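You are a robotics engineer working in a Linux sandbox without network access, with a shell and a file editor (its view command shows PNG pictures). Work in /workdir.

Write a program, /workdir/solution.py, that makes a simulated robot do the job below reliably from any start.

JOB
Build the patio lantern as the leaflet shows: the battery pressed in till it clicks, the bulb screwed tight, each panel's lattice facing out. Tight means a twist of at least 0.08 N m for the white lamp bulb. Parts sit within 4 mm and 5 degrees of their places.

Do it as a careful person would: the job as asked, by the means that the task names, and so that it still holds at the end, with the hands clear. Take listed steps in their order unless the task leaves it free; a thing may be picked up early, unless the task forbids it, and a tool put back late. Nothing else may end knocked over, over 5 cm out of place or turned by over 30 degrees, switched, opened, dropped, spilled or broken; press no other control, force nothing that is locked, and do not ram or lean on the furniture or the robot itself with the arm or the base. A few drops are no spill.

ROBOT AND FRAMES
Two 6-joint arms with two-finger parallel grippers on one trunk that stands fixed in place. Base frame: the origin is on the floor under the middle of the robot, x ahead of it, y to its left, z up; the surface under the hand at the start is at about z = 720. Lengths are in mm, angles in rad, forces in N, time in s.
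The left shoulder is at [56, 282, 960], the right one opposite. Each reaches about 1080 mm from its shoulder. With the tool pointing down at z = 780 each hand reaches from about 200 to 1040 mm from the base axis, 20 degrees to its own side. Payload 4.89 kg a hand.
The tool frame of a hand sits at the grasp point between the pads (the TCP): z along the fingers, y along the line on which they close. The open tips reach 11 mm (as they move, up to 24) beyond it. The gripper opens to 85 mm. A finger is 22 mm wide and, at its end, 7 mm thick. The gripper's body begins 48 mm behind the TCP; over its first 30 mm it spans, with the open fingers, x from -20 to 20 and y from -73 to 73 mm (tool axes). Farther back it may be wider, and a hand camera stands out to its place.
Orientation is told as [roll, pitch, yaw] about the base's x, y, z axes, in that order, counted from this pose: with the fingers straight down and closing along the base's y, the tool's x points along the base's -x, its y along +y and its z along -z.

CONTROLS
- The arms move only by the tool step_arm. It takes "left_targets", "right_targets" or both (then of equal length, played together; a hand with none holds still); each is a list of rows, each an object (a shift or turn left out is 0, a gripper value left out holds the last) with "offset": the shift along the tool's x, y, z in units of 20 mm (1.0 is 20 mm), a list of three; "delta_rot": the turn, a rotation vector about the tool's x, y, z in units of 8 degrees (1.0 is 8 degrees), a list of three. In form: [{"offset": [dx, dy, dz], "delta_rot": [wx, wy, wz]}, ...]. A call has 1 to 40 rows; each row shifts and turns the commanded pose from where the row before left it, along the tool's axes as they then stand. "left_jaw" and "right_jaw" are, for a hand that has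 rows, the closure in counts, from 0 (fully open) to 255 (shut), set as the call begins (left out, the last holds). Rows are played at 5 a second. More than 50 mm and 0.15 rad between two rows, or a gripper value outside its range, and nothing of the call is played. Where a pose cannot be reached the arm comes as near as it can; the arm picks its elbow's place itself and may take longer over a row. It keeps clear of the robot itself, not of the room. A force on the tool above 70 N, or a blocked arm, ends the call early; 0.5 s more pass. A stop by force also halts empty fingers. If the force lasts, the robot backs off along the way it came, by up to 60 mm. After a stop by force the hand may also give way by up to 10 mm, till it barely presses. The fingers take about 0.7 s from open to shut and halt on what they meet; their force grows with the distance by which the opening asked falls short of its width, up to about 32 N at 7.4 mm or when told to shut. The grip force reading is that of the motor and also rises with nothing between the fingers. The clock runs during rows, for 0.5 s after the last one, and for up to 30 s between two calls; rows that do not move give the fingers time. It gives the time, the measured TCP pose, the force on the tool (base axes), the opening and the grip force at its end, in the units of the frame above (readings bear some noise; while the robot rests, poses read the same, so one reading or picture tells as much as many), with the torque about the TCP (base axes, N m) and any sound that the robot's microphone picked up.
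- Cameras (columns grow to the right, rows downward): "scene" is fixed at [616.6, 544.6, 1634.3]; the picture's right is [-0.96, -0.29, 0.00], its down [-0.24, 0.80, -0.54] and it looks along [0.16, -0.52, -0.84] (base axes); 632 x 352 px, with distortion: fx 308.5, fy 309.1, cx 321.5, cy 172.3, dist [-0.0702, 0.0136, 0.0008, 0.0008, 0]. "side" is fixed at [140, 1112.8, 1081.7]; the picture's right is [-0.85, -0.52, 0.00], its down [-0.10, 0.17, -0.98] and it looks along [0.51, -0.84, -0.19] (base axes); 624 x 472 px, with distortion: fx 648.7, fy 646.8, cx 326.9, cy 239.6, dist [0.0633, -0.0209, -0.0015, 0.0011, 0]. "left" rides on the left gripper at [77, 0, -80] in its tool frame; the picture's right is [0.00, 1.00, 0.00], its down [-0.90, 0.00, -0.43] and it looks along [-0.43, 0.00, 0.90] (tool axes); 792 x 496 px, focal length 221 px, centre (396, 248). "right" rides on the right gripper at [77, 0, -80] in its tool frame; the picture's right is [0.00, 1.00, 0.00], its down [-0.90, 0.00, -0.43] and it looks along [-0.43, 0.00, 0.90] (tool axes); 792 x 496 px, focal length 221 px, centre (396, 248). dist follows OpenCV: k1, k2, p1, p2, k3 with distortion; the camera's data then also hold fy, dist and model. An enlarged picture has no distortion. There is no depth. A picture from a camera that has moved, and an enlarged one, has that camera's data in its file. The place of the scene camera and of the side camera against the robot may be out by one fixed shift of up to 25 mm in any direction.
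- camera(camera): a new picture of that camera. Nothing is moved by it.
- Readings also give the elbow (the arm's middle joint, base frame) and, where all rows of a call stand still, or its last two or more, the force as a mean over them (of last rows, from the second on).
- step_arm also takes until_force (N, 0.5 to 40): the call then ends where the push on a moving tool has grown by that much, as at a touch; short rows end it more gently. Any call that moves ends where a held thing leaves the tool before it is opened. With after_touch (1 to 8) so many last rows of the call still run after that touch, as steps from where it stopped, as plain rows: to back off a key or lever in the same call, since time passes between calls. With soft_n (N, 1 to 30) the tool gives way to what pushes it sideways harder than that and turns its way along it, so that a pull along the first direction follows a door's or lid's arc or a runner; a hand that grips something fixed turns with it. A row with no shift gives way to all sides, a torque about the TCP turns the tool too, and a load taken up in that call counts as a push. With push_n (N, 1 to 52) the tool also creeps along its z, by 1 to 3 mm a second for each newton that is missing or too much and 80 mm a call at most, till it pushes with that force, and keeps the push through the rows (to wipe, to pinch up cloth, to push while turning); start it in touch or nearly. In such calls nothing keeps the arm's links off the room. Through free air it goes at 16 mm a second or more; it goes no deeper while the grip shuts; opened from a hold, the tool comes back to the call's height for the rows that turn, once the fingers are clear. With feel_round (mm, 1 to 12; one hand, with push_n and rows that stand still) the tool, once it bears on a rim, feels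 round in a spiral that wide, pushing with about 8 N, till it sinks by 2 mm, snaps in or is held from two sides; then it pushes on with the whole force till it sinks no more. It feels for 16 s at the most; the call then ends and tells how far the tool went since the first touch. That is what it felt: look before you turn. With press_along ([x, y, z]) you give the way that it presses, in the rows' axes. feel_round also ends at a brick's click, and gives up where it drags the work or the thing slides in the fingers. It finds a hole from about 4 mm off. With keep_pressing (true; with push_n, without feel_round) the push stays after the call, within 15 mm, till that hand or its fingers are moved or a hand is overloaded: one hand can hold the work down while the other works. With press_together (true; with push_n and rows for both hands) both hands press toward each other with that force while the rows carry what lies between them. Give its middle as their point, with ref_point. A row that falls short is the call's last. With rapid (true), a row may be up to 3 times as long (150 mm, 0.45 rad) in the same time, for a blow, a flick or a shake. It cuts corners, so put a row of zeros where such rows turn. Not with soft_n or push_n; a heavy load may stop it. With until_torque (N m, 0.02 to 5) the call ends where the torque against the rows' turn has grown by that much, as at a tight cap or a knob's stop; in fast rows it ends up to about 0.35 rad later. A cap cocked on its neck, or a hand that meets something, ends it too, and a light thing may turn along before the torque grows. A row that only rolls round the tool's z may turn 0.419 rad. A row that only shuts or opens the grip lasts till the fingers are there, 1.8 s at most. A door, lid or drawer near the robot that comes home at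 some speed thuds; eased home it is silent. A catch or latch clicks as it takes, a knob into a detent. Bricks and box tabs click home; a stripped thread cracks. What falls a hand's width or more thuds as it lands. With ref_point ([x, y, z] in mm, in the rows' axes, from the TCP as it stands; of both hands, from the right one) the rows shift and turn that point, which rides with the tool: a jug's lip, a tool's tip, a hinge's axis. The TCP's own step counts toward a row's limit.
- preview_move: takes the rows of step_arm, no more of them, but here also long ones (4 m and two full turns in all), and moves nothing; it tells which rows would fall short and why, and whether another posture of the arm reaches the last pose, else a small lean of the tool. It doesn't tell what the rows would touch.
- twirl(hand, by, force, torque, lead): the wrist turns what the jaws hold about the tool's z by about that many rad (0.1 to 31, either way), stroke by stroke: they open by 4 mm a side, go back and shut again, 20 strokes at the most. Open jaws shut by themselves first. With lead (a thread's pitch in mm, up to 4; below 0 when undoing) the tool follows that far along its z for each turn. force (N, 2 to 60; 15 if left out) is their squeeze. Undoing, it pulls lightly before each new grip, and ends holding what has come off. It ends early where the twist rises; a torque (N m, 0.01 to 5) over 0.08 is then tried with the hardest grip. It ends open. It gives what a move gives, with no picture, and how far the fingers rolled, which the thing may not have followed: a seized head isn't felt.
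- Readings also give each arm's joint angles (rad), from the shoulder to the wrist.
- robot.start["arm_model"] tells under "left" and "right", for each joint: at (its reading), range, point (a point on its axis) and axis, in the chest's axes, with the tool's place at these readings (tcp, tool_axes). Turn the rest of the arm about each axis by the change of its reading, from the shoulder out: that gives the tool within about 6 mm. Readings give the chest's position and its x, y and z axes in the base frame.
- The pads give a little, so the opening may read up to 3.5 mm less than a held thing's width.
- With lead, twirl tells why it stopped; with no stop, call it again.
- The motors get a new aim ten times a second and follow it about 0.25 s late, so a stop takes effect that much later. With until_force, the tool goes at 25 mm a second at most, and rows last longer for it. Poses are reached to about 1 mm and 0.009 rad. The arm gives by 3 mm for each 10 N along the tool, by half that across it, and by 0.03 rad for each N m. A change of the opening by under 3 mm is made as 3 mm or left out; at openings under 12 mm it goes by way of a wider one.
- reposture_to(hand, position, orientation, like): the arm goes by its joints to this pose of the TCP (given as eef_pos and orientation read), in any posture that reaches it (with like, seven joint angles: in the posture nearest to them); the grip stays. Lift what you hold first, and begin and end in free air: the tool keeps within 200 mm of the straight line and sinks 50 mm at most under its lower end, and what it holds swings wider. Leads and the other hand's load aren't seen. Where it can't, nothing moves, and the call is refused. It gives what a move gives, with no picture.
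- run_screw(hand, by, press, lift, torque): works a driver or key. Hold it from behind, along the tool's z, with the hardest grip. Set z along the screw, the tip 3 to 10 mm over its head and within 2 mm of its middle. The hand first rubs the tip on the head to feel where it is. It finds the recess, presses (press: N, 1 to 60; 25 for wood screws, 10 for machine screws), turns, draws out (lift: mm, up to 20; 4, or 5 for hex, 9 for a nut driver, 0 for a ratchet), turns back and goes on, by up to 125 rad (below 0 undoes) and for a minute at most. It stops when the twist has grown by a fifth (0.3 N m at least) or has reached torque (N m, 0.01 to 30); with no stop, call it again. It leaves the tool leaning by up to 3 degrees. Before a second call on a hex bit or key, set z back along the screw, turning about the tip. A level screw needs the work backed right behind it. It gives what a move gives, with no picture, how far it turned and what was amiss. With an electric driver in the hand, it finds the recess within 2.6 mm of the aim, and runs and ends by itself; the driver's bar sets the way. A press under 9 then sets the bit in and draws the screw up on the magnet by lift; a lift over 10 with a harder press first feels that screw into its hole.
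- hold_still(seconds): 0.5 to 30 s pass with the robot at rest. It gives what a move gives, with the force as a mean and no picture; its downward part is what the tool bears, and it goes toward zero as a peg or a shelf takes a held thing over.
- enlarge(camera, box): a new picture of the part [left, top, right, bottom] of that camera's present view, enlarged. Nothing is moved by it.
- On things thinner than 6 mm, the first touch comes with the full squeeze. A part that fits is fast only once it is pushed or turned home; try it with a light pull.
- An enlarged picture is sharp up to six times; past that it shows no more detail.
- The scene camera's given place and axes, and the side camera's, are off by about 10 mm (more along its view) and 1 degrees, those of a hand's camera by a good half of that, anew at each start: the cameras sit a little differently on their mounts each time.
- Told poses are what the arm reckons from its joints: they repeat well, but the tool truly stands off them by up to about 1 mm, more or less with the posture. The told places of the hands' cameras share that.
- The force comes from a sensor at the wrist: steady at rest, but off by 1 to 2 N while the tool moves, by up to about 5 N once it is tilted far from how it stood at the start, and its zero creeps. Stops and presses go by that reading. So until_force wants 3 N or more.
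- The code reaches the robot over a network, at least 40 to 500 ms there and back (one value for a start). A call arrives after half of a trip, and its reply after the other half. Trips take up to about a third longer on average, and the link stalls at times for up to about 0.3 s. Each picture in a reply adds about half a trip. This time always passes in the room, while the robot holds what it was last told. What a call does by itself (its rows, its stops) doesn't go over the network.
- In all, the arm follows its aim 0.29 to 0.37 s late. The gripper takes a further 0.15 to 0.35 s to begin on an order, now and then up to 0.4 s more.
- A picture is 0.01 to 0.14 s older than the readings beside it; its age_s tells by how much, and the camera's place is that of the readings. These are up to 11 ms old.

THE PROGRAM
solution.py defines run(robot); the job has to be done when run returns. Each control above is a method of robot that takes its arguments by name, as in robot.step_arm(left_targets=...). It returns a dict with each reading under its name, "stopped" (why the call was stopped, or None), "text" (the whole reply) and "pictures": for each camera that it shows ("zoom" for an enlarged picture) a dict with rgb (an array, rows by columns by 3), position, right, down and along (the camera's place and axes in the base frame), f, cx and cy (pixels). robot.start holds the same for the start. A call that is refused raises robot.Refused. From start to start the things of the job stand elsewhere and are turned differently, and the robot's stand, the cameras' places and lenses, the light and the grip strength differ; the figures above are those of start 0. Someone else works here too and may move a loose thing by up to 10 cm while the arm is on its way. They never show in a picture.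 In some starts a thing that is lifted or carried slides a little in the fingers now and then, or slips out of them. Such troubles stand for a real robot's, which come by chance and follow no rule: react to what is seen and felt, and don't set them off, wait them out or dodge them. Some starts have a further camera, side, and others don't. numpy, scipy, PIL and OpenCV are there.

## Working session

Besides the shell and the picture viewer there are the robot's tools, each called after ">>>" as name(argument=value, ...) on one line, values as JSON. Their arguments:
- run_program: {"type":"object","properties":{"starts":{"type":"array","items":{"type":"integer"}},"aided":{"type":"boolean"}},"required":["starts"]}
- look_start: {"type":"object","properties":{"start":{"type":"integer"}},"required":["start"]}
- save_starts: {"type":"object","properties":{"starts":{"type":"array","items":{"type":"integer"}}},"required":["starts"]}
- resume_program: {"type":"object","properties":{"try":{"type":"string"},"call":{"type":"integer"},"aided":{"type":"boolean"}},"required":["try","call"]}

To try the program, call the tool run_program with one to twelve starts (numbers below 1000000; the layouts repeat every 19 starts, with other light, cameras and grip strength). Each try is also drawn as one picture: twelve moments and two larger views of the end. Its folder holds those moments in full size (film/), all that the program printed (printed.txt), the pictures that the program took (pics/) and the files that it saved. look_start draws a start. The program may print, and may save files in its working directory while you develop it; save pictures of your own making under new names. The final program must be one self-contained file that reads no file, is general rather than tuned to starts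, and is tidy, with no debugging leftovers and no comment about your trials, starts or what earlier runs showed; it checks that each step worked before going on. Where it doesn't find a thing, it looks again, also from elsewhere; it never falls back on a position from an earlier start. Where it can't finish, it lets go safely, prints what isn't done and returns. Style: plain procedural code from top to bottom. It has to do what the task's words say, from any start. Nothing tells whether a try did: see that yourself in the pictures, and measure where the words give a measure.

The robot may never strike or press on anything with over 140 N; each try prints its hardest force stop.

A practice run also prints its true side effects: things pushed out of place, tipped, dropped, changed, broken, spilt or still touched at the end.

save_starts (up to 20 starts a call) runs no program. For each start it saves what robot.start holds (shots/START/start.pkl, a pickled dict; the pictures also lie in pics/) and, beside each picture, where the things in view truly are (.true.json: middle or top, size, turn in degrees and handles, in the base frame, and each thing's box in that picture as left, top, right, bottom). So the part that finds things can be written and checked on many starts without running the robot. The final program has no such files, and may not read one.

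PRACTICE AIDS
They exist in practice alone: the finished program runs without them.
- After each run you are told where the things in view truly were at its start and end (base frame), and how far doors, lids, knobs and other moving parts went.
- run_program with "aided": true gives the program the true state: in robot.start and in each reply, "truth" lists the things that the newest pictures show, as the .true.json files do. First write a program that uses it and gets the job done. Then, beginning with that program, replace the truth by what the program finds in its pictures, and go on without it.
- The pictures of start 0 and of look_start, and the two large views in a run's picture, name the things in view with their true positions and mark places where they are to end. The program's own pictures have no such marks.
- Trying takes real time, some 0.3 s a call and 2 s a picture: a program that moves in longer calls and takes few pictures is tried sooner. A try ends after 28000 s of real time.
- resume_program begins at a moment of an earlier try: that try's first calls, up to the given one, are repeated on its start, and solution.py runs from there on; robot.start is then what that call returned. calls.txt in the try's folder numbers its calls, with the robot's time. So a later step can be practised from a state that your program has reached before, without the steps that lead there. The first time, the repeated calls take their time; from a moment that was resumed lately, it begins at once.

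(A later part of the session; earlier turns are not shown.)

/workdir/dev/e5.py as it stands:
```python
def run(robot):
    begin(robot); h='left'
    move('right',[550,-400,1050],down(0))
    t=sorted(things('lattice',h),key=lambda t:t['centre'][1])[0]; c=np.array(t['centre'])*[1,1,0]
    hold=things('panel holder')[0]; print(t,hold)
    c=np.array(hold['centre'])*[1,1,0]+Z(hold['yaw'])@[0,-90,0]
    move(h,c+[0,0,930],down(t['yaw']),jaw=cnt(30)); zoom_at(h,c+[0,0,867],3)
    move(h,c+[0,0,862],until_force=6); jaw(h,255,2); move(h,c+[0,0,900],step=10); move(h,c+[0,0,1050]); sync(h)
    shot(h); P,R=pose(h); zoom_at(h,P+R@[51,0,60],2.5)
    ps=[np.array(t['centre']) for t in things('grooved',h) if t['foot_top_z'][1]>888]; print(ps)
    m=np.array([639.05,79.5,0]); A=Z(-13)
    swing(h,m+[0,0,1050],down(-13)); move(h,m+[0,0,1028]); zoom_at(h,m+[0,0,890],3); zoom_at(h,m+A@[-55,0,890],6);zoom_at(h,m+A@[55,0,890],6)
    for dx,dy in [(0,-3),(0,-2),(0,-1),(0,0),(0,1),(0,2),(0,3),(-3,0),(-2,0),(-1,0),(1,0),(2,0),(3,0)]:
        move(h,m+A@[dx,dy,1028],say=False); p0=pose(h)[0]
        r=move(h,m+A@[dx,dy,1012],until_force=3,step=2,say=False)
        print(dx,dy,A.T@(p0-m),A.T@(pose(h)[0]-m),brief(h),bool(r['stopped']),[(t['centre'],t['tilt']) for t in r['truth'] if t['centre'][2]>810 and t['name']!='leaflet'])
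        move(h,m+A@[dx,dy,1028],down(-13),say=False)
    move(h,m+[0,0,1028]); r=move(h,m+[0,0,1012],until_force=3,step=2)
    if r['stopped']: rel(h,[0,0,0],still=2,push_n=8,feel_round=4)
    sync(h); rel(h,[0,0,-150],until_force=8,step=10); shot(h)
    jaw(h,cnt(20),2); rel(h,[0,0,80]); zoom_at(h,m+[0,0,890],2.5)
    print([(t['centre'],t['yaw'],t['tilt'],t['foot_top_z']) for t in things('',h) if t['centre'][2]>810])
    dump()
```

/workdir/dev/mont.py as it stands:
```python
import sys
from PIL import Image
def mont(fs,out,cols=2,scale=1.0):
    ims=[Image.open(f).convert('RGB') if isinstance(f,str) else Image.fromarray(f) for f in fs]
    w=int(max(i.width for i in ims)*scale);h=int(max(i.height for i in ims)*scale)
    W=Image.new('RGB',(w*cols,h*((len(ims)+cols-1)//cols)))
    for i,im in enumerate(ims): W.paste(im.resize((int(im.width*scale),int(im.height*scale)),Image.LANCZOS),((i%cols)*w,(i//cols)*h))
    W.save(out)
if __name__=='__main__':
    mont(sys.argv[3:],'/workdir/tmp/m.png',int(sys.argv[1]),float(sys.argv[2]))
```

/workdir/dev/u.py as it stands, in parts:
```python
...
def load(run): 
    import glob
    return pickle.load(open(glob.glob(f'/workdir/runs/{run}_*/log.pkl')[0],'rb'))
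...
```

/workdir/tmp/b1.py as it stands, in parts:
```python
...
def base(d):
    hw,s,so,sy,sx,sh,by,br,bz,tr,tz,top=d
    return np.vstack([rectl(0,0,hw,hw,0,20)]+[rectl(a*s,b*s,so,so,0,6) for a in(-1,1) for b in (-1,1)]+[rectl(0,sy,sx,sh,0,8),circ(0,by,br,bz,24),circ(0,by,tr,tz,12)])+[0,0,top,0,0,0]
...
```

View /workdir/tmp/m.png

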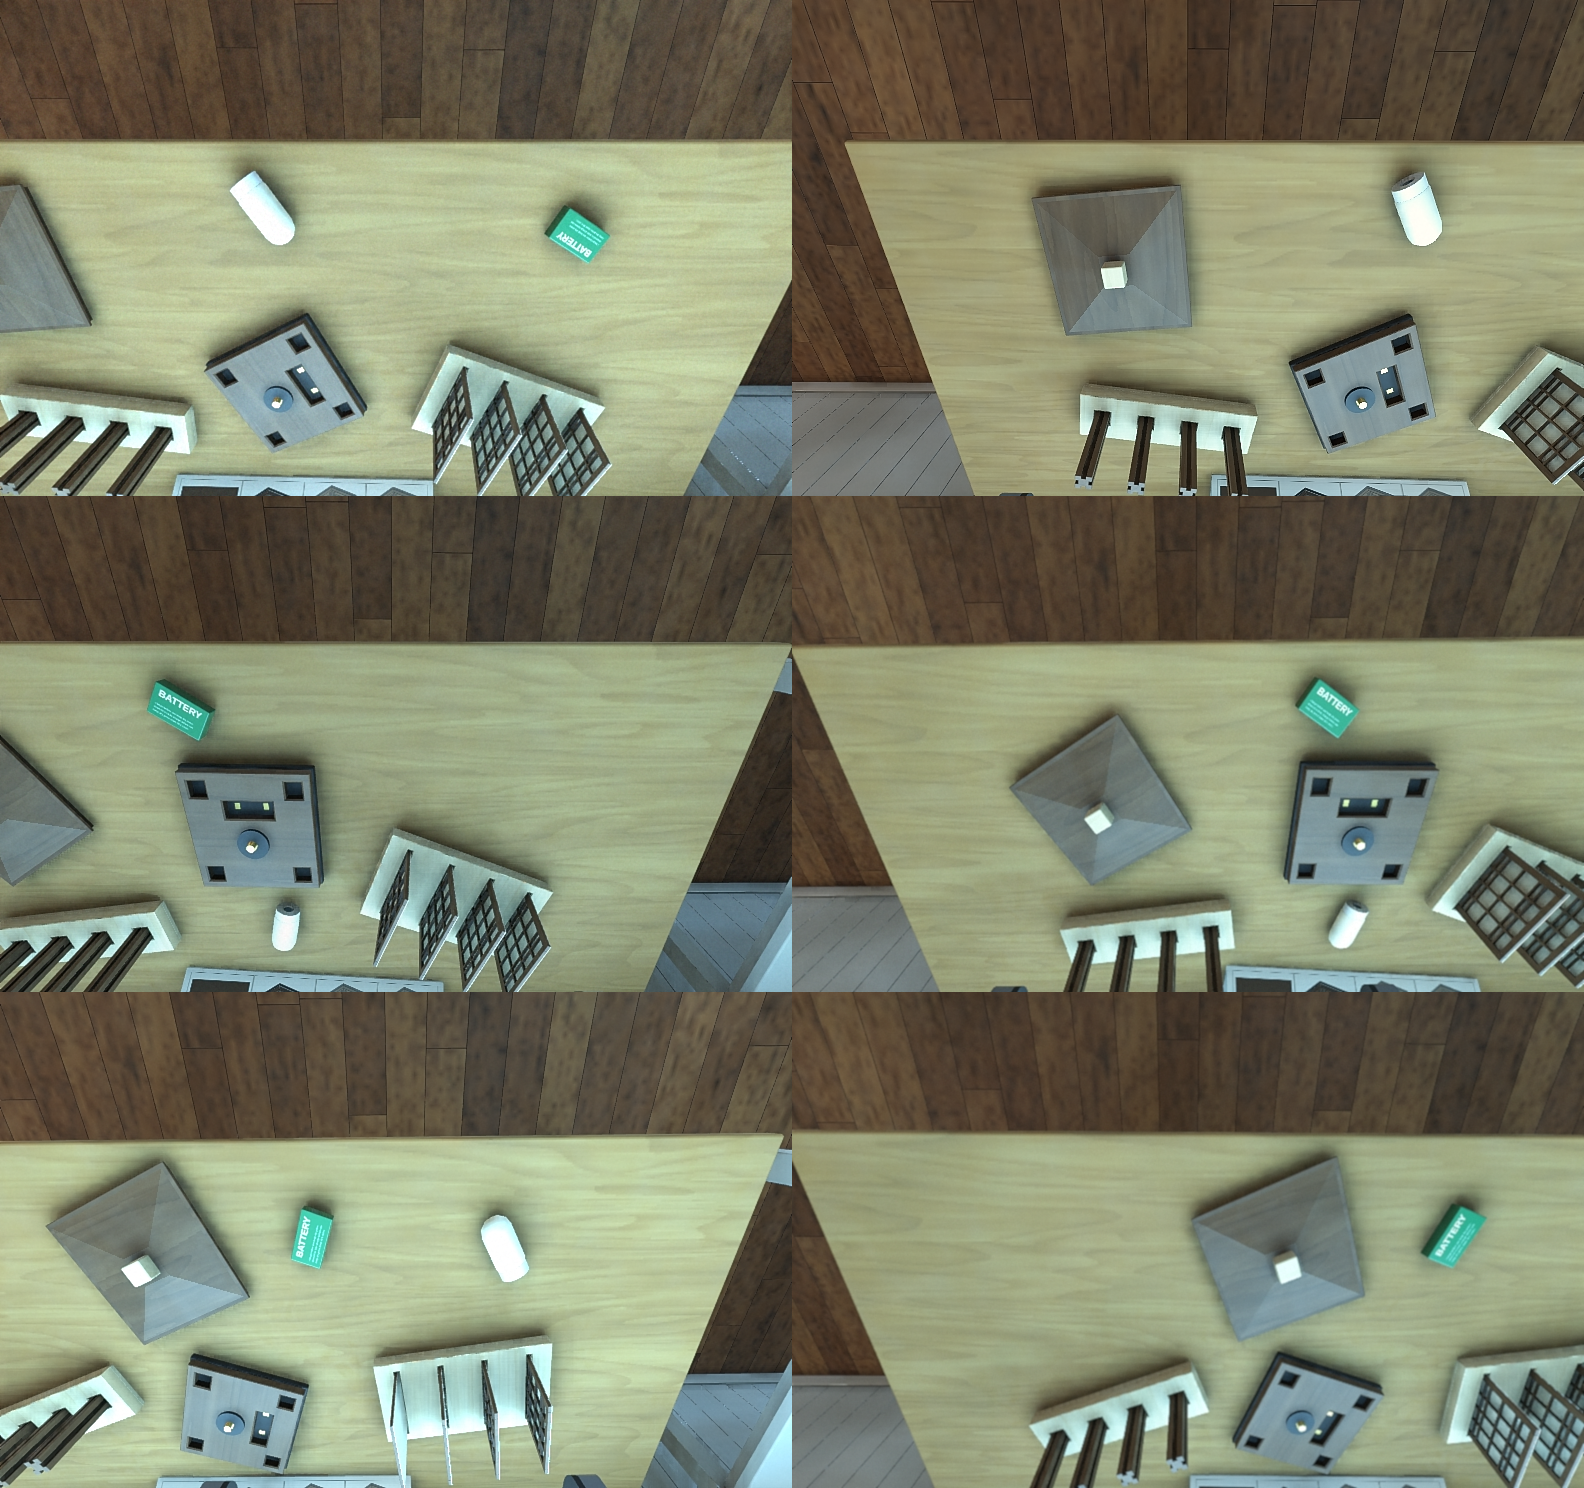

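```bash
cd /workdir && ls runs/002_start0/pics runs/003_start0/pics runs/005_start14/pics | grep png | tr '\n' ' '; python3 - <<'E'
import json,glob
for s in (0,1,2,9,14):
    for f in sorted(glob.glob(f'shots/{s}/pics/*scene.true.json')):
        for t in json.load(open(f))['things']:
            if 'leaf' in t['name']: print(s,t)
import pickle
for r in ('005_start14','006_start7'):
  L=pickle.load(open(f'runs/{r}/log.pkl','rb'))
  seen=set()
  for t,x in L:
    for th in x.get('truth',[]):
        if 'leaf' in th['name'] and 'leaf' not in seen: print(r,th); seen.add('leaf')
  print(L[0][1].keys())
E
```

```text
000_left.png 000_right.png 000_scene.png 000_side.png 001_zoom.png 002_zoom.png 003_zoom.png 004_zoom.png 005_zoom.png 006_zoom.png 007_zoom.png 008_zoom.png 009_zoom.png 000_left.png 000_right.png 000_scene.png 000_side.png 003_right.png 004_zoom.png 005_zoom.png 006_zoom.png 007_zoom.png 010_right.png 012_right.png 013_zoom.png 016_right.png 017_zoom.png 019_right.png 020_zoom.png 023_right.png 024_zoom.png 026_right.png 027_zoom.png 038_right.png 044_right.png 000_left.png 000_right.png 000_scene.png 000_side.png 002_scene.png 004_right.png 010_right.png 014_right.png 018_right.png 020_zoom.png 022_right.png 033_zoom.png 034_left.png 044_right.png 046_zoom.png 051_right.png 052_right.png 057_zoom.png 066_right.png 067_right.png 070_zoom.png 075_right.png 076_right.png 081_zoom.png 090_right.png 091_left.png 093_zoom.png 096_zoom.png 097_left.png 101_zoom.png 105_zoom.png 005_start14 {'name': 'leaflet', 'centre': [979.0, 13.0, 853.0], 'size': [420.0, 193.0, 265.0], 'yaw': -89.0, 'tilt': 0, 'foot_top_z': [720.0, 985.0]}
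dict_keys(['stopped', 'text', 'time_s', 'left_eef_pos', 'left_orientation', 'left_force', 'left_wrist_torque', 'left_opening', 'left_grasp_force', 'left_joint angles', 'left_elbow', 'right_eef_pos', 'right_orientation', 'right_force', 'right_wrist_torque', 'right_opening', 'right_grasp_force', 'right_joint angles', 'right_elbow', 'chest position', 'chest axes', 'truth', 'pictures', 'arm_model'])
006_start7 {'name': 'leaflet', 'centre': [1021.0, 38.0, 853.0], 'size': [420.0, 193.0, 265.0], 'yaw': -91.0, 'tilt': 0, 'foot_top_z': [720.0, 985.0]}
dict_keys(['stopped', 'text', 'time_s', 'left_eef_pos', 'left_orientation', 'left_force', 'left_wrist_torque', 'left_opening', 'left_grasp_force', 'left_joint angles', 'left_elbow', 'right_eef_pos', 'right_orientation', 'right_force', 'right_wrist_torque', 'right_opening', 'right_grasp_force', 'right_joint angles', 'right_elbow', 'chest position', 'chest axes', 'truth', 'pictures', 'arm_model'])
```

View /workdir/start0/pics/000_side.png

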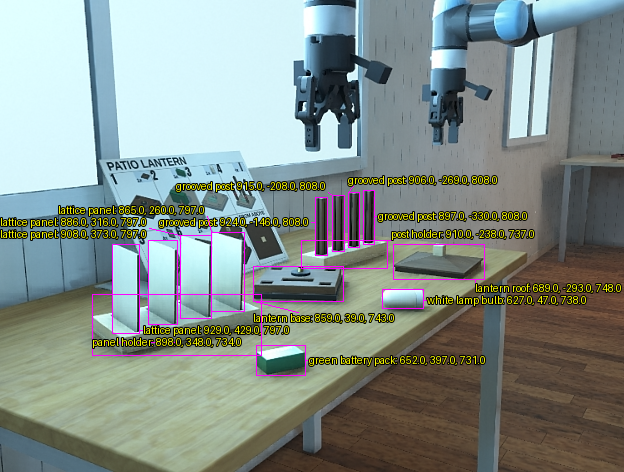

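```bash
cd /workdir && python3 dev/mont.py 3 0.66 runs/002_start0/pics/00[1-9]_zoom.png
```

```text
(no output)
```

View /workdir/tmp/m.png

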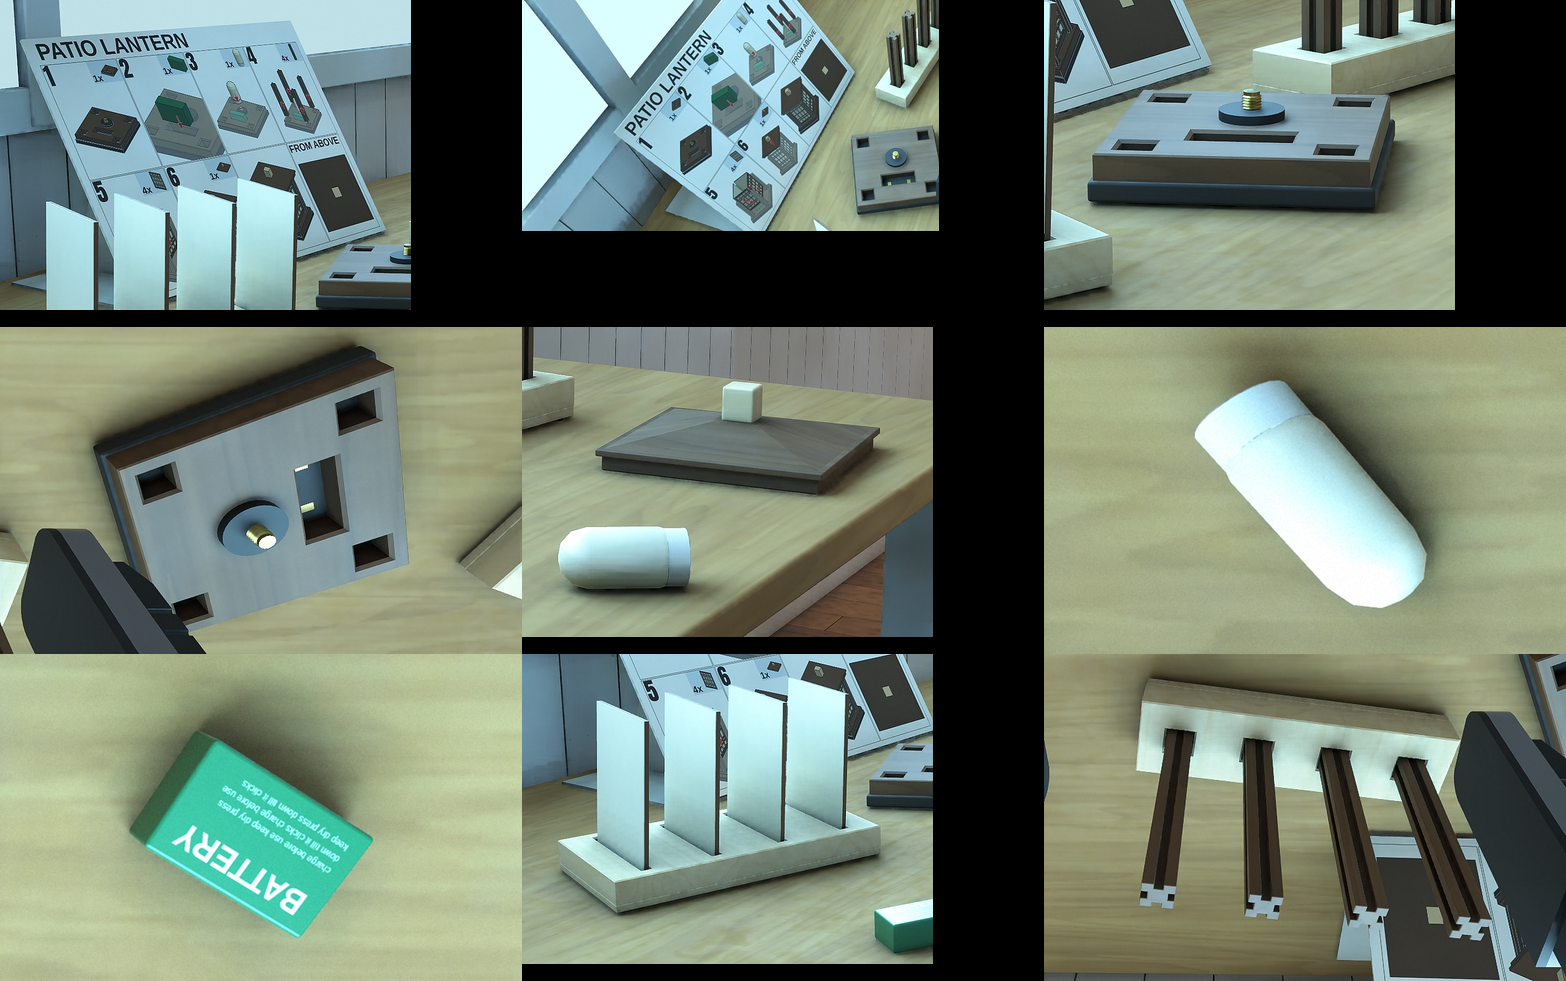

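```bash
mkdir -p /workdir/src && cd /workdir && cat > src/p1_model.py <<'E'
"""Builds the patio lantern: base, battery, bulb, four posts, four panels, roof.

Lengths are in mm and poses are 4 x 4 matrices in the robot's base frame. A part's own frame has its
origin in the middle of its foot and z pointing up, as the part stands in the finished lantern.
"""
from types import SimpleNamespace

import cv2
import numpy as np
from numpy.linalg import inv, norm
from scipy.optimize import least_squares
from scipy.spatial.transform import Rotation


class Setback(Exception):
    """A step did not work out and has to be tried afresh."""


# ---------------------------------------------------------------- poses

def frame(at=(0, 0, 0), x=0.0, y=0.0, z=0.0):
    """The pose at a point, turned about x, then y, then z by so many degrees."""
    pose = np.eye(4)
    pose[:3, :3] = Rotation.from_euler('xyz', [x, y, z], degrees=True).as_matrix()
    pose[:3, 3] = at
    return pose


def pointing(at, yaw=0.0, lean=0.0):
    """A tool pose with the fingers down; a positive lean lowers the camera's side."""
    return frame(at, y=180 - lean, z=yaw)


def screw(change):
    """The pose made of a shift and a rotation vector."""
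    pose = np.eye(4)
    pose[:3, :3] = cv2.Rodrigues(np.array(change[3:6], float))[0]
    pose[:3, 3] = change[:3]
    return pose


def shifted(pose, by):
    pose = pose.copy()
    pose[..., :3, 3] += by
    return pose


def raised(pose, by):
    return shifted(pose, (0, 0, by))


def placed(pose, points):
    """Points given in a pose's frame, seen from outside it."""
    return points @ np.swapaxes(pose[..., :3, :3], -1, -2) + pose[..., None, :3, 3]


def apart(a, b):
    """Distance and angle in degrees between two poses."""
    return norm(a[:3, 3] - b[:3, 3]), np.degrees(Rotation.from_matrix(a[:3, :3].T @ b[:3, :3]).magnitude())


def heading(pose):
    return np.degrees(np.arctan2(pose[1, 0], pose[0, 0]))


def line(start, end, step):
    """Poses on the straight way from one pose to another, both included."""
    turn = Rotation.from_matrix(start[:3, :3].T @ end[:3, :3]).as_rotvec()
    way = end[:3, 3] - start[:3, 3]
    count = max(1, int(np.ceil(max(norm(way) / step, norm(turn) / 0.1))))
    return np.array([shifted(start @ screw(np.r_[0, 0, 0, turn * t]), way * t) for t in np.linspace(0, 1, count + 1)])


# ---------------------------------------------------------------- the kit

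TABLE = 720.0
QUARTERS = (0, 90, 180, 270)

# Each kind of thing as boxes: middle, half size.
SOLIDS = {
    'base': [((0, 0, 6), (82, 82, 6)), ((0, 0, 21), (78, 78, 9)), ((0, 12, 33), (14, 14, 3)), ((0, 12, 41), (4, 4, 6))],
    'battery': [((0, 0, 18), (30, 11, 18))],
    'bulb': [((0, 0, 37), (18, 18, 37))],
    'post': [((0, 0, 78), (10, 10, 78))],
    'panel': [((0, 0, 69.5), (51.5, 2.15, 69.5))],
    'roof': [((0, 0, 5), (76, 76, 5)), ((0, 0, 12), (83, 83, 2)), ((0, 0, 19), (42, 42, 5)), ((0, 0, 40), (12, 12, 16))],
    'post holder': [((0, 0, 17), (35, 125, 17))],
    'panel holder': [((0, 0, 14), (66, 120, 14))],
    'leaflet': [((0, 0, 160), (2, 210, 160))],
}

# Where the parts stand in their holders, and where they belong on the base. A panel's lattice faces its -y.
STORED = {
    'post': [frame((0, y, 10)) for y in (-93, -31, 31, 93)],
    'panel': [frame((0, y + 1, 8), x=3) for y in (-90, -30, 30, 90)],
}
SEATS = {
    'battery': [frame((0, -32, 14))],
    'bulb': [frame((0, 12, 36))],
    'post': [frame(z=turn) @ frame((58, 58, 14)) for turn in QUARTERS],
    'panel': [frame(z=turn) @ frame((0, -58, 30)) for turn in QUARTERS],
    'roof': [frame((0, 0, 160))],
}
# How far above its seat a part first meets the lantern, and the turns about z that leave it the same.
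DEPTH = {'battery': 16, 'bulb': 11, 'post': 16, 'panel': 140, 'roof': 10}
TURNS = {'battery': (0, 180), 'bulb': range(0, 360, 30), 'post': QUARTERS, 'panel': (0,), 'roof': QUARTERS}


def outline(kind):
    """Points along the edges of a thing's boxes."""
    points = []
    for middle, half in SOLIDS[kind]:
        ticks = [np.linspace(-1, 1, int(h / 9) + 2) for h in half]
        grid = np.stack(np.meshgrid(*ticks), -1).reshape(-1, 3)
        points.append(middle + grid[(abs(grid) == 1).sum(1) >= 2] * half)
    return np.vstack(points)


def add_thing(cell, kind, pose, on=None):
    thing = SimpleNamespace(kind=kind, pose=pose, on=on, number=len(cell.things))
    cell.things.append(thing)
    return thing


def all_of(cell, kind):
    return [thing for thing in cell.things if thing.kind == kind]


def the(cell, kind):
    return all_of(cell, kind)[0]


def riders(cell, thing):
    return [other for other in cell.things if other.on is thing]


def relocate(cell, thing, pose):
    """Notes a thing's new pose; what stands in it goes along."""
    for rider in riders(cell, thing):
        rider.pose = pose @ inv(thing.pose) @ rider.pose
    thing.pose = pose


def upright(thing):
    return thing.pose[2, 2] > 0.9


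# ---------------------------------------------------------------- the arms

SIDE = {'left': 1.0, 'right': -1.0}
OTHER = {'left': 'right', 'right': 'left'}
SHOULDER = np.array([60.0, 420.0, 960.0])
UPPER_ARM, FOREARM, WRIST_ASIDE, WRIST_AHEAD, TOOL_LENGTH = 425.0, 392.0, 134.0, 100.0, 242.0
JOINT_LOW = np.array([-2.9, -1.55, 0.25, -1.05, 0.35, -2.98])
JOINT_HIGH = np.array([2.9, 1.9, 2.65, 4.6, 2.8, 2.98])

# Balls (x, y, z, radius) round the gripper's body, its camera and the wrist, in the tool's frame.
HAND_BALLS = np.array([
    (0, 0, -68, 24), (0, 42, -88, 26), (0, -42, -88, 26), (0, 0, -108, 40), (0, 0, -150, 42), (0, 0, -195, 42),
    (0, 0, -242, 45), (0, 0, -275, 42), (50, 0, -110, 24), (82, 0, -91, 32)], float)


def turned(vectors, axis, angles):
    """Each vector turned about a coordinate axis by its own angle."""
    i, j = (axis + 1) % 3, (axis + 2) % 3
    result = vectors.copy()
    result[:, i] = np.cos(angles) * vectors[:, i] - np.sin(angles) * vectors[:, j]
    result[:, j] = np.sin(angles) * vectors[:, i] + np.cos(angles) * vectors[:, j]
    return result


def joints_for(hand, tools):
    """Joint angles for a stack of tool poses; NaN where the arm cannot get there."""
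    mirror = np.array([1, SIDE[hand], 1])
    x, z = tools[:, :3, 0] * mirror, tools[:, :3, 2] * mirror
    wrist = tools[:, :3, 3] * mirror - TOOL_LENGTH * z - SHOULDER
    with np.errstate(invalid='ignore'):
        out = np.sqrt(wrist[:, 0] ** 2 + wrist[:, 1] ** 2 - WRIST_ASIDE ** 2)
        swing = np.arctan2(wrist[:, 1], wrist[:, 0]) + np.arctan2(WRIST_ASIDE, out)
        x, z = turned(x, 2, -swing), turned(z, 2, -swing)
        bend, pitch = np.arccos(-z[:, 1]), np.arctan2(-z[:, 0], -z[:, 2])
        ahead, up = out - WRIST_AHEAD * np.cos(pitch), wrist[:, 2] + WRIST_AHEAD * np.sin(pitch)
        elbow = np.arccos((ahead ** 2 + up ** 2 - UPPER_ARM ** 2 - FOREARM ** 2) / (2 * UPPER_ARM * FOREARM))
    lift = np.arctan2(ahead, up) - np.arctan2(FOREARM * np.sin(elbow), UPPER_ARM + FOREARM * np.cos(elbow))
    x = turned(turned(x, 1, -pitch), 0, -bend)
    joints = np.c_[-swing, lift, elbow, lift + elbow - pitch, bend, np.arctan2(x[:, 2], -x[:, 0])]
    joints[np.isnan(elbow)] = np.nan
    return joints


def reachable(hand, tools, spare=0.0):
    """Which poses lie inside the joints' ranges, with that many rad to spare."""
    joints = joints_for(hand, tools)
    return np.all((joints > JOINT_LOW + spare) & (joints < JOINT_HIGH - spare), 1)


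def arm_points(hand, joints):
    """Elbow, end of the forearm and the two wrist joints for a stack of joint angles."""
    slope, pitch, none = joints[:, 1] + joints[:, 2], joints[:, 1] + joints[:, 2] - joints[:, 3], 0 * joints[:, 0]
    elbow = UPPER_ARM * np.c_[np.sin(joints[:, 1]), none, np.cos(joints[:, 1])]
    end = elbow + FOREARM * np.c_[np.sin(slope), none, np.cos(slope)]
    inner = end - (0, WRIST_ASIDE, 0)
    outer = inner + WRIST_AHEAD * np.c_[np.cos(pitch), none, -np.sin(pitch)]
    return [(turned(point, 2, -joints[:, 0]) + SHOULDER) * (1, SIDE[hand], 1) for point in (elbow, end, inner, outer)]


def tools_for(hand, joints):
    """Tool poses for a stack of joint angles."""
    axes = []
    for axis in ((-1.0, 0, 0), (0, -1.0, 0)):
        axis = turned(turned(np.tile(axis, (len(joints), 1)), 1, joints[:, 5]), 0, joints[:, 4])
        axis = turned(turned(axis, 1, joints[:, 1] + joints[:, 2] - joints[:, 3]), 2, -joints[:, 0])
        axes.append(axis * (1, SIDE[hand], 1))
    x, z = axes
    tools = np.tile(np.eye(4), (len(joints), 1, 1))
    tools[:, :3] = np.stack([x, np.cross(z, x), z, arm_points(hand, joints)[3] + TOOL_LENGTH * z], -1)
    return tools


def tip_reach(opening):
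    """How far the finger tips reach beyond the TCP."""
    return 24.3 - 57 * (1 - np.sqrt(1 - (opening / 114 - 0.104) ** 2))


def finger_balls(opening):
    tip, half = tip_reach(opening), opening / 2
    links = ((half + 1, tip - 10, 11), (half + 7, tip - 32, 13), (0.6 * half + 26, tip - 68, 22))
    return np.array([(0, side * y, z, radius) for y, z, radius in links for side in (1, -1)])


def arm_balls(hand, tools, opening):
    """Middles and radii of balls that cover the arm at each tool pose; the first four are the fingers."""
    elbow, end, inner, outer = arm_points(hand, joints_for(hand, tools))
    links = [elbow + (end - elbow) * t for t in np.linspace(0, 1, 6)]
    links += [end + (inner - end) * t for t in (-0.2, 0.5, 1)] + [inner + (outer - inner) * t for t in (-0.25, 0.5)]
    own = np.vstack([finger_balls(opening), HAND_BALLS])
    middles = np.concatenate([placed(tools, own[:, :3]), np.stack(links, 1)], 1)
    return middles, np.r_[own[:, 3], 65, np.full(len(links) - 1, 46)]


def gaps(points, things):
    """Each point's distance from the nearest of these things."""
    nearest = np.full(points.shape[:-1], 1000.0)
    for thing in things:
        local = (points - thing.pose[:3, 3]) @ thing.pose[:3, :3]
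        for middle, half in SOLIDS[thing.kind]:
            nearest = np.minimum(nearest, norm(np.maximum(abs(local - middle) - half, 0), axis=-1))
    return nearest


def room(cell, hand, tools, opening, ignore=(), load=None, other_arm=True):
    """The least gap, at each tool pose, between the arm with its load and all else; negative out of reach."""
    least = np.full(len(tools), -100.0)
    fine = reachable(hand, tools, -0.03)
    if not fine.any():
        return least
    things = [thing for thing in cell.things if thing.on not in (hand, 'lost') and not any(thing is x for x in ignore)]
    middles, radii = arm_balls(hand, tools[fine], opening)
    gap = (gaps(middles, things) - radii).min(1)
    gap = np.minimum(gap, (middles[:, 4:, 2] - radii[4:]).min(1) - TABLE)
    gap = np.minimum(gap, np.maximum(middles[..., 0] - radii - 220, abs(middles[..., 1]) - radii - 240).min(1))
    if load is not None:
        gap = np.minimum(gap, gaps(placed(tools[fine], load), things).min(1))
    if other_arm:
        others, other_radii = arm_balls(OTHER[hand], tool_pose(cell, OTHER[hand])[None], 85)
        between = norm(middles[:, :, None] - others[0], axis=-1) - radii[:, None] - other_radii
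        gap = np.minimum(gap, between.min((1, 2)) - 30)
    least[fine] = gap
    return least

E
cat > src/p2_motion.py <<'E'

# ---------------------------------------------------------------- moving

STILL = {'offset': [0, 0, 0]}
HIGHWAY = TABLE + 190


def tool_pose(cell, hand):
    return frame(cell.reading[hand + '_eef_pos'], *np.degrees(cell.reading[hand + '_orientation'])) @ frame(y=180)


def opening_of(cell, hand):
    return cell.reading[hand + '_opening']


def held_by(cell, hand):
    return next((thing for thing in cell.things if thing.on == hand), None)


def take_reading(cell, reply):
    cell.reading = reply
    for hand in SIDE:
        thing = held_by(cell, hand)
        if thing:
            relocate(cell, thing, tool_pose(cell, hand) @ inv(thing.grip))
    return reply


def play(cell, hand, rows, opening=None, **options):
    """Plays rows of any number, and tells whether they all ran."""
    if opening is not None:
        options[hand + '_jaw'] = int(round(255 * (1 - opening / 85)))
    for first in range(0, len(rows), 40):
        reply = take_reading(cell, cell.robot.step_arm(**{hand + '_targets': rows[first:first + 40]}, **options))
        if reply['stopped'] or 'out of reach' in reply['text']:
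            return False
    return True


def rows_along(path):
    steps = inv(path[:-1]) @ path[1:]
    turns = Rotation.from_matrix(steps[:, :3, :3]).as_rotvec() / np.radians(8)
    return [{'offset': (step[:3, 3] / 20).tolist(), 'delta_rot': turn.tolist()} for step, turn in zip(steps, turns)]


def set_jaws(cell, hand, opening):
    play(cell, hand, [STILL] * 2, opening)


def glide(cell, hand, goal, step=25.0, **options):
    """Moves in a straight line, and tells whether nothing stopped it."""
    return play(cell, hand, rows_along(line(tool_pose(cell, hand), goal, step)), **options)


def go(cell, hand, goal, step=25.0):
    """Moves in a straight line through free air and makes up for what the arm falls short by."""
    for _ in range(3):
        if not glide(cell, hand, goal, step):
            raise Setback(f'the {hand} hand was stopped on its way')
        distance, angle = apart(tool_pose(cell, hand), goal)
        if distance < 1.2 and angle < 0.5:
            return


def ascent(hand, tool, height):
    """The way up to a height, drawn in toward the shoulder where the arm's reach asks for it."""
    inward = SHOULDER * (1, SIDE[hand], 1) - tool[:3, 3]
    inward[2] = 0
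    pulls = np.arange(0, 200, 4.0)[:, None] * inward / norm(inward)
    path = [tool]
    for rise in np.arange(12, height - tool[2, 3] + 12, 12.0):
        choices = shifted(np.tile(raised(tool, rise), (len(pulls), 1, 1)), pulls)
        path.append(choices[np.argmax(reachable(hand, choices, -0.01))])
    return np.array(path)


def route(cell, hand, start, goal, opening, load=None, ignore=(), other_arm=True):
    """A clear way up, across and down again as three stacks of poses, or None."""
    hanging = np.vstack([(0, 0, 24)] + ([load] if load is not None else []))
    lowest = max(pose[2, 3] - placed(pose, hanging)[:, 2].min() for pose in (start, goal))
    ends = room(cell, hand, np.array([start, goal]), opening, ignore, load, other_arm)
    for extra in (0, 35, 70, 120, 180):
        height = max(HIGHWAY + lowest, min(start[2, 3], goal[2, 3])) + extra
        up, down = ascent(hand, start, height), ascent(hand, goal, height)[::-1]
        first, last = joints_for(hand, np.array([up[-1], down[0]]))
        if np.isnan(first + last).any():
            continue
        count = int(max(abs(last - first).max() / 0.04, apart(up[-1], down[0])[0] / 12)) + 2
        across = tools_for(hand, np.linspace(first, last, count))
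        needed = (min(12, ends[0] - 2), min(15, ends.min() + 5), min(12, ends[1] - 2))
        legs = (up, across, down)
        if all(room(cell, hand, leg, opening, ignore, load, other_arm).min() >= gap for leg, gap in zip(legs, needed)):
            return legs
    return None


def load_of(kind, grip):
    """A held thing's outline in the tool's frame."""
    return placed(inv(grip), outline(kind))


def thinned(path):
    """As few of a path's poses as the length of a row allows."""
    kept = [path[0]]
    for pose, following in zip(path[1:], path[2:]):
        distance, angle = apart(kept[-1], following)
        if distance > 38 or angle > 7:
            kept.append(pose)
    return np.vstack([line(a, b, 45)[1:] for a, b in zip(kept, kept[1:] + [path[-1]])])


def travel(cell, hand, goal, opening=None):
    """Takes the hand over everything on the table to a pose in free air."""
    thing = held_by(cell, hand)
    load = load_of(thing.kind, thing.grip) if thing else None
    width = max(opening_of(cell, hand), opening or 0)
    legs = route(cell, hand, tool_pose(cell, hand), goal, width, load)
    if legs is None and apart(tool_pose(cell, OTHER[hand]), parking(OTHER[hand]))[0] > 20:
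        park(cell, OTHER[hand])
        legs = route(cell, hand, tool_pose(cell, hand), goal, width, load)
    if legs is None:
        raise Setback(f'there is no clear way for the {hand} hand')
    for leg in legs:
        if len(leg) > 1:
            path = np.vstack([leg[:1], thinned(leg)])
            if not play(cell, hand, rows_along(path), opening if leg is legs[1] else None):
                raise Setback(f'the {hand} hand was stopped on its way')
    distance, angle = apart(tool_pose(cell, hand), goal)
    if distance > 1.2 or angle > 0.5:
        go(cell, hand, goal)


def parking(hand):
    return pointing((470, 540 * SIDE[hand], TABLE + 360), -45 * SIDE[hand], 20)


def park(cell, hand):
    if apart(tool_pose(cell, hand), parking(hand))[0] > 20:
        travel(cell, hand, parking(hand))

E
cat > dev/t_kin.py <<'E'
import sys,pickle,time
exec(open('src/p1_model.py').read()+open('src/p2_motion.py').read())
np.set_printoptions(precision=3,suppress=True,linewidth=170)
d=pickle.load(open('shots/0/start.pkl','rb'))
cell=SimpleNamespace(reading=d,things=[])
for h in SIDE:
    T=tool_pose(cell,h); q=joints_for(h,T[None]); print(q,d[h+'_joint angles'],abs(tools_for(h,q)[0]-T).max(),arm_points(h,q)[0],d[h+'_elbow'])
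    print(joints_for(h,parking(h)[None]),reachable(h,parking(h)[None]))
    t=time.time(); l=route(cell,h,T,pointing((900,0,800),40,30),50); print([len(x) for x in l],[len(thinned(x)) for x in l if len(x)>1],time.time()-t)
print(pointing((0,0,0),0,30)); print([len(outline(k)) for k in SOLIDS])
E
python3 dev/t_kin.py
```

```text
[[0.031 0.272 1.539 1.81  1.571 0.031]] [0.031, 0.272, 0.0, 1.541, 1.812, 1.571, 0.031] 1.1368683772161603e-13 [[ 174.318  416.451 1369.321]] [174.0, 409.0, 1369.1]
[[-0.817 -0.278  2.003  1.713  1.222 -1.604]] [ True]
[1, 33, 13] [13, 4] 0.009860515594482422
[[0.004 0.34  1.487 1.828 1.569 0.008]] [0.003, 0.34, 0.0, 1.485, 1.827, 1.569, 0.007] 1.1368683772161603e-13 [[ 201.596 -419.403 1360.718]] [202.0, -412.0, 1361.0]
[[-0.817 -0.278  2.003  1.713  1.222 -1.604]] [ True]
[1, 32, 13] [11, 4] 0.009023904800415039
[[-0.866  0.     0.5    0.   ]
 [ 0.     1.     0.     0.   ]
 [-0.5    0.    -0.866  0.   ]
 [ 0.     0.     0.     1.   ]]
[180, 32, 40, 48, 56, 212, 76, 92, 168]
```

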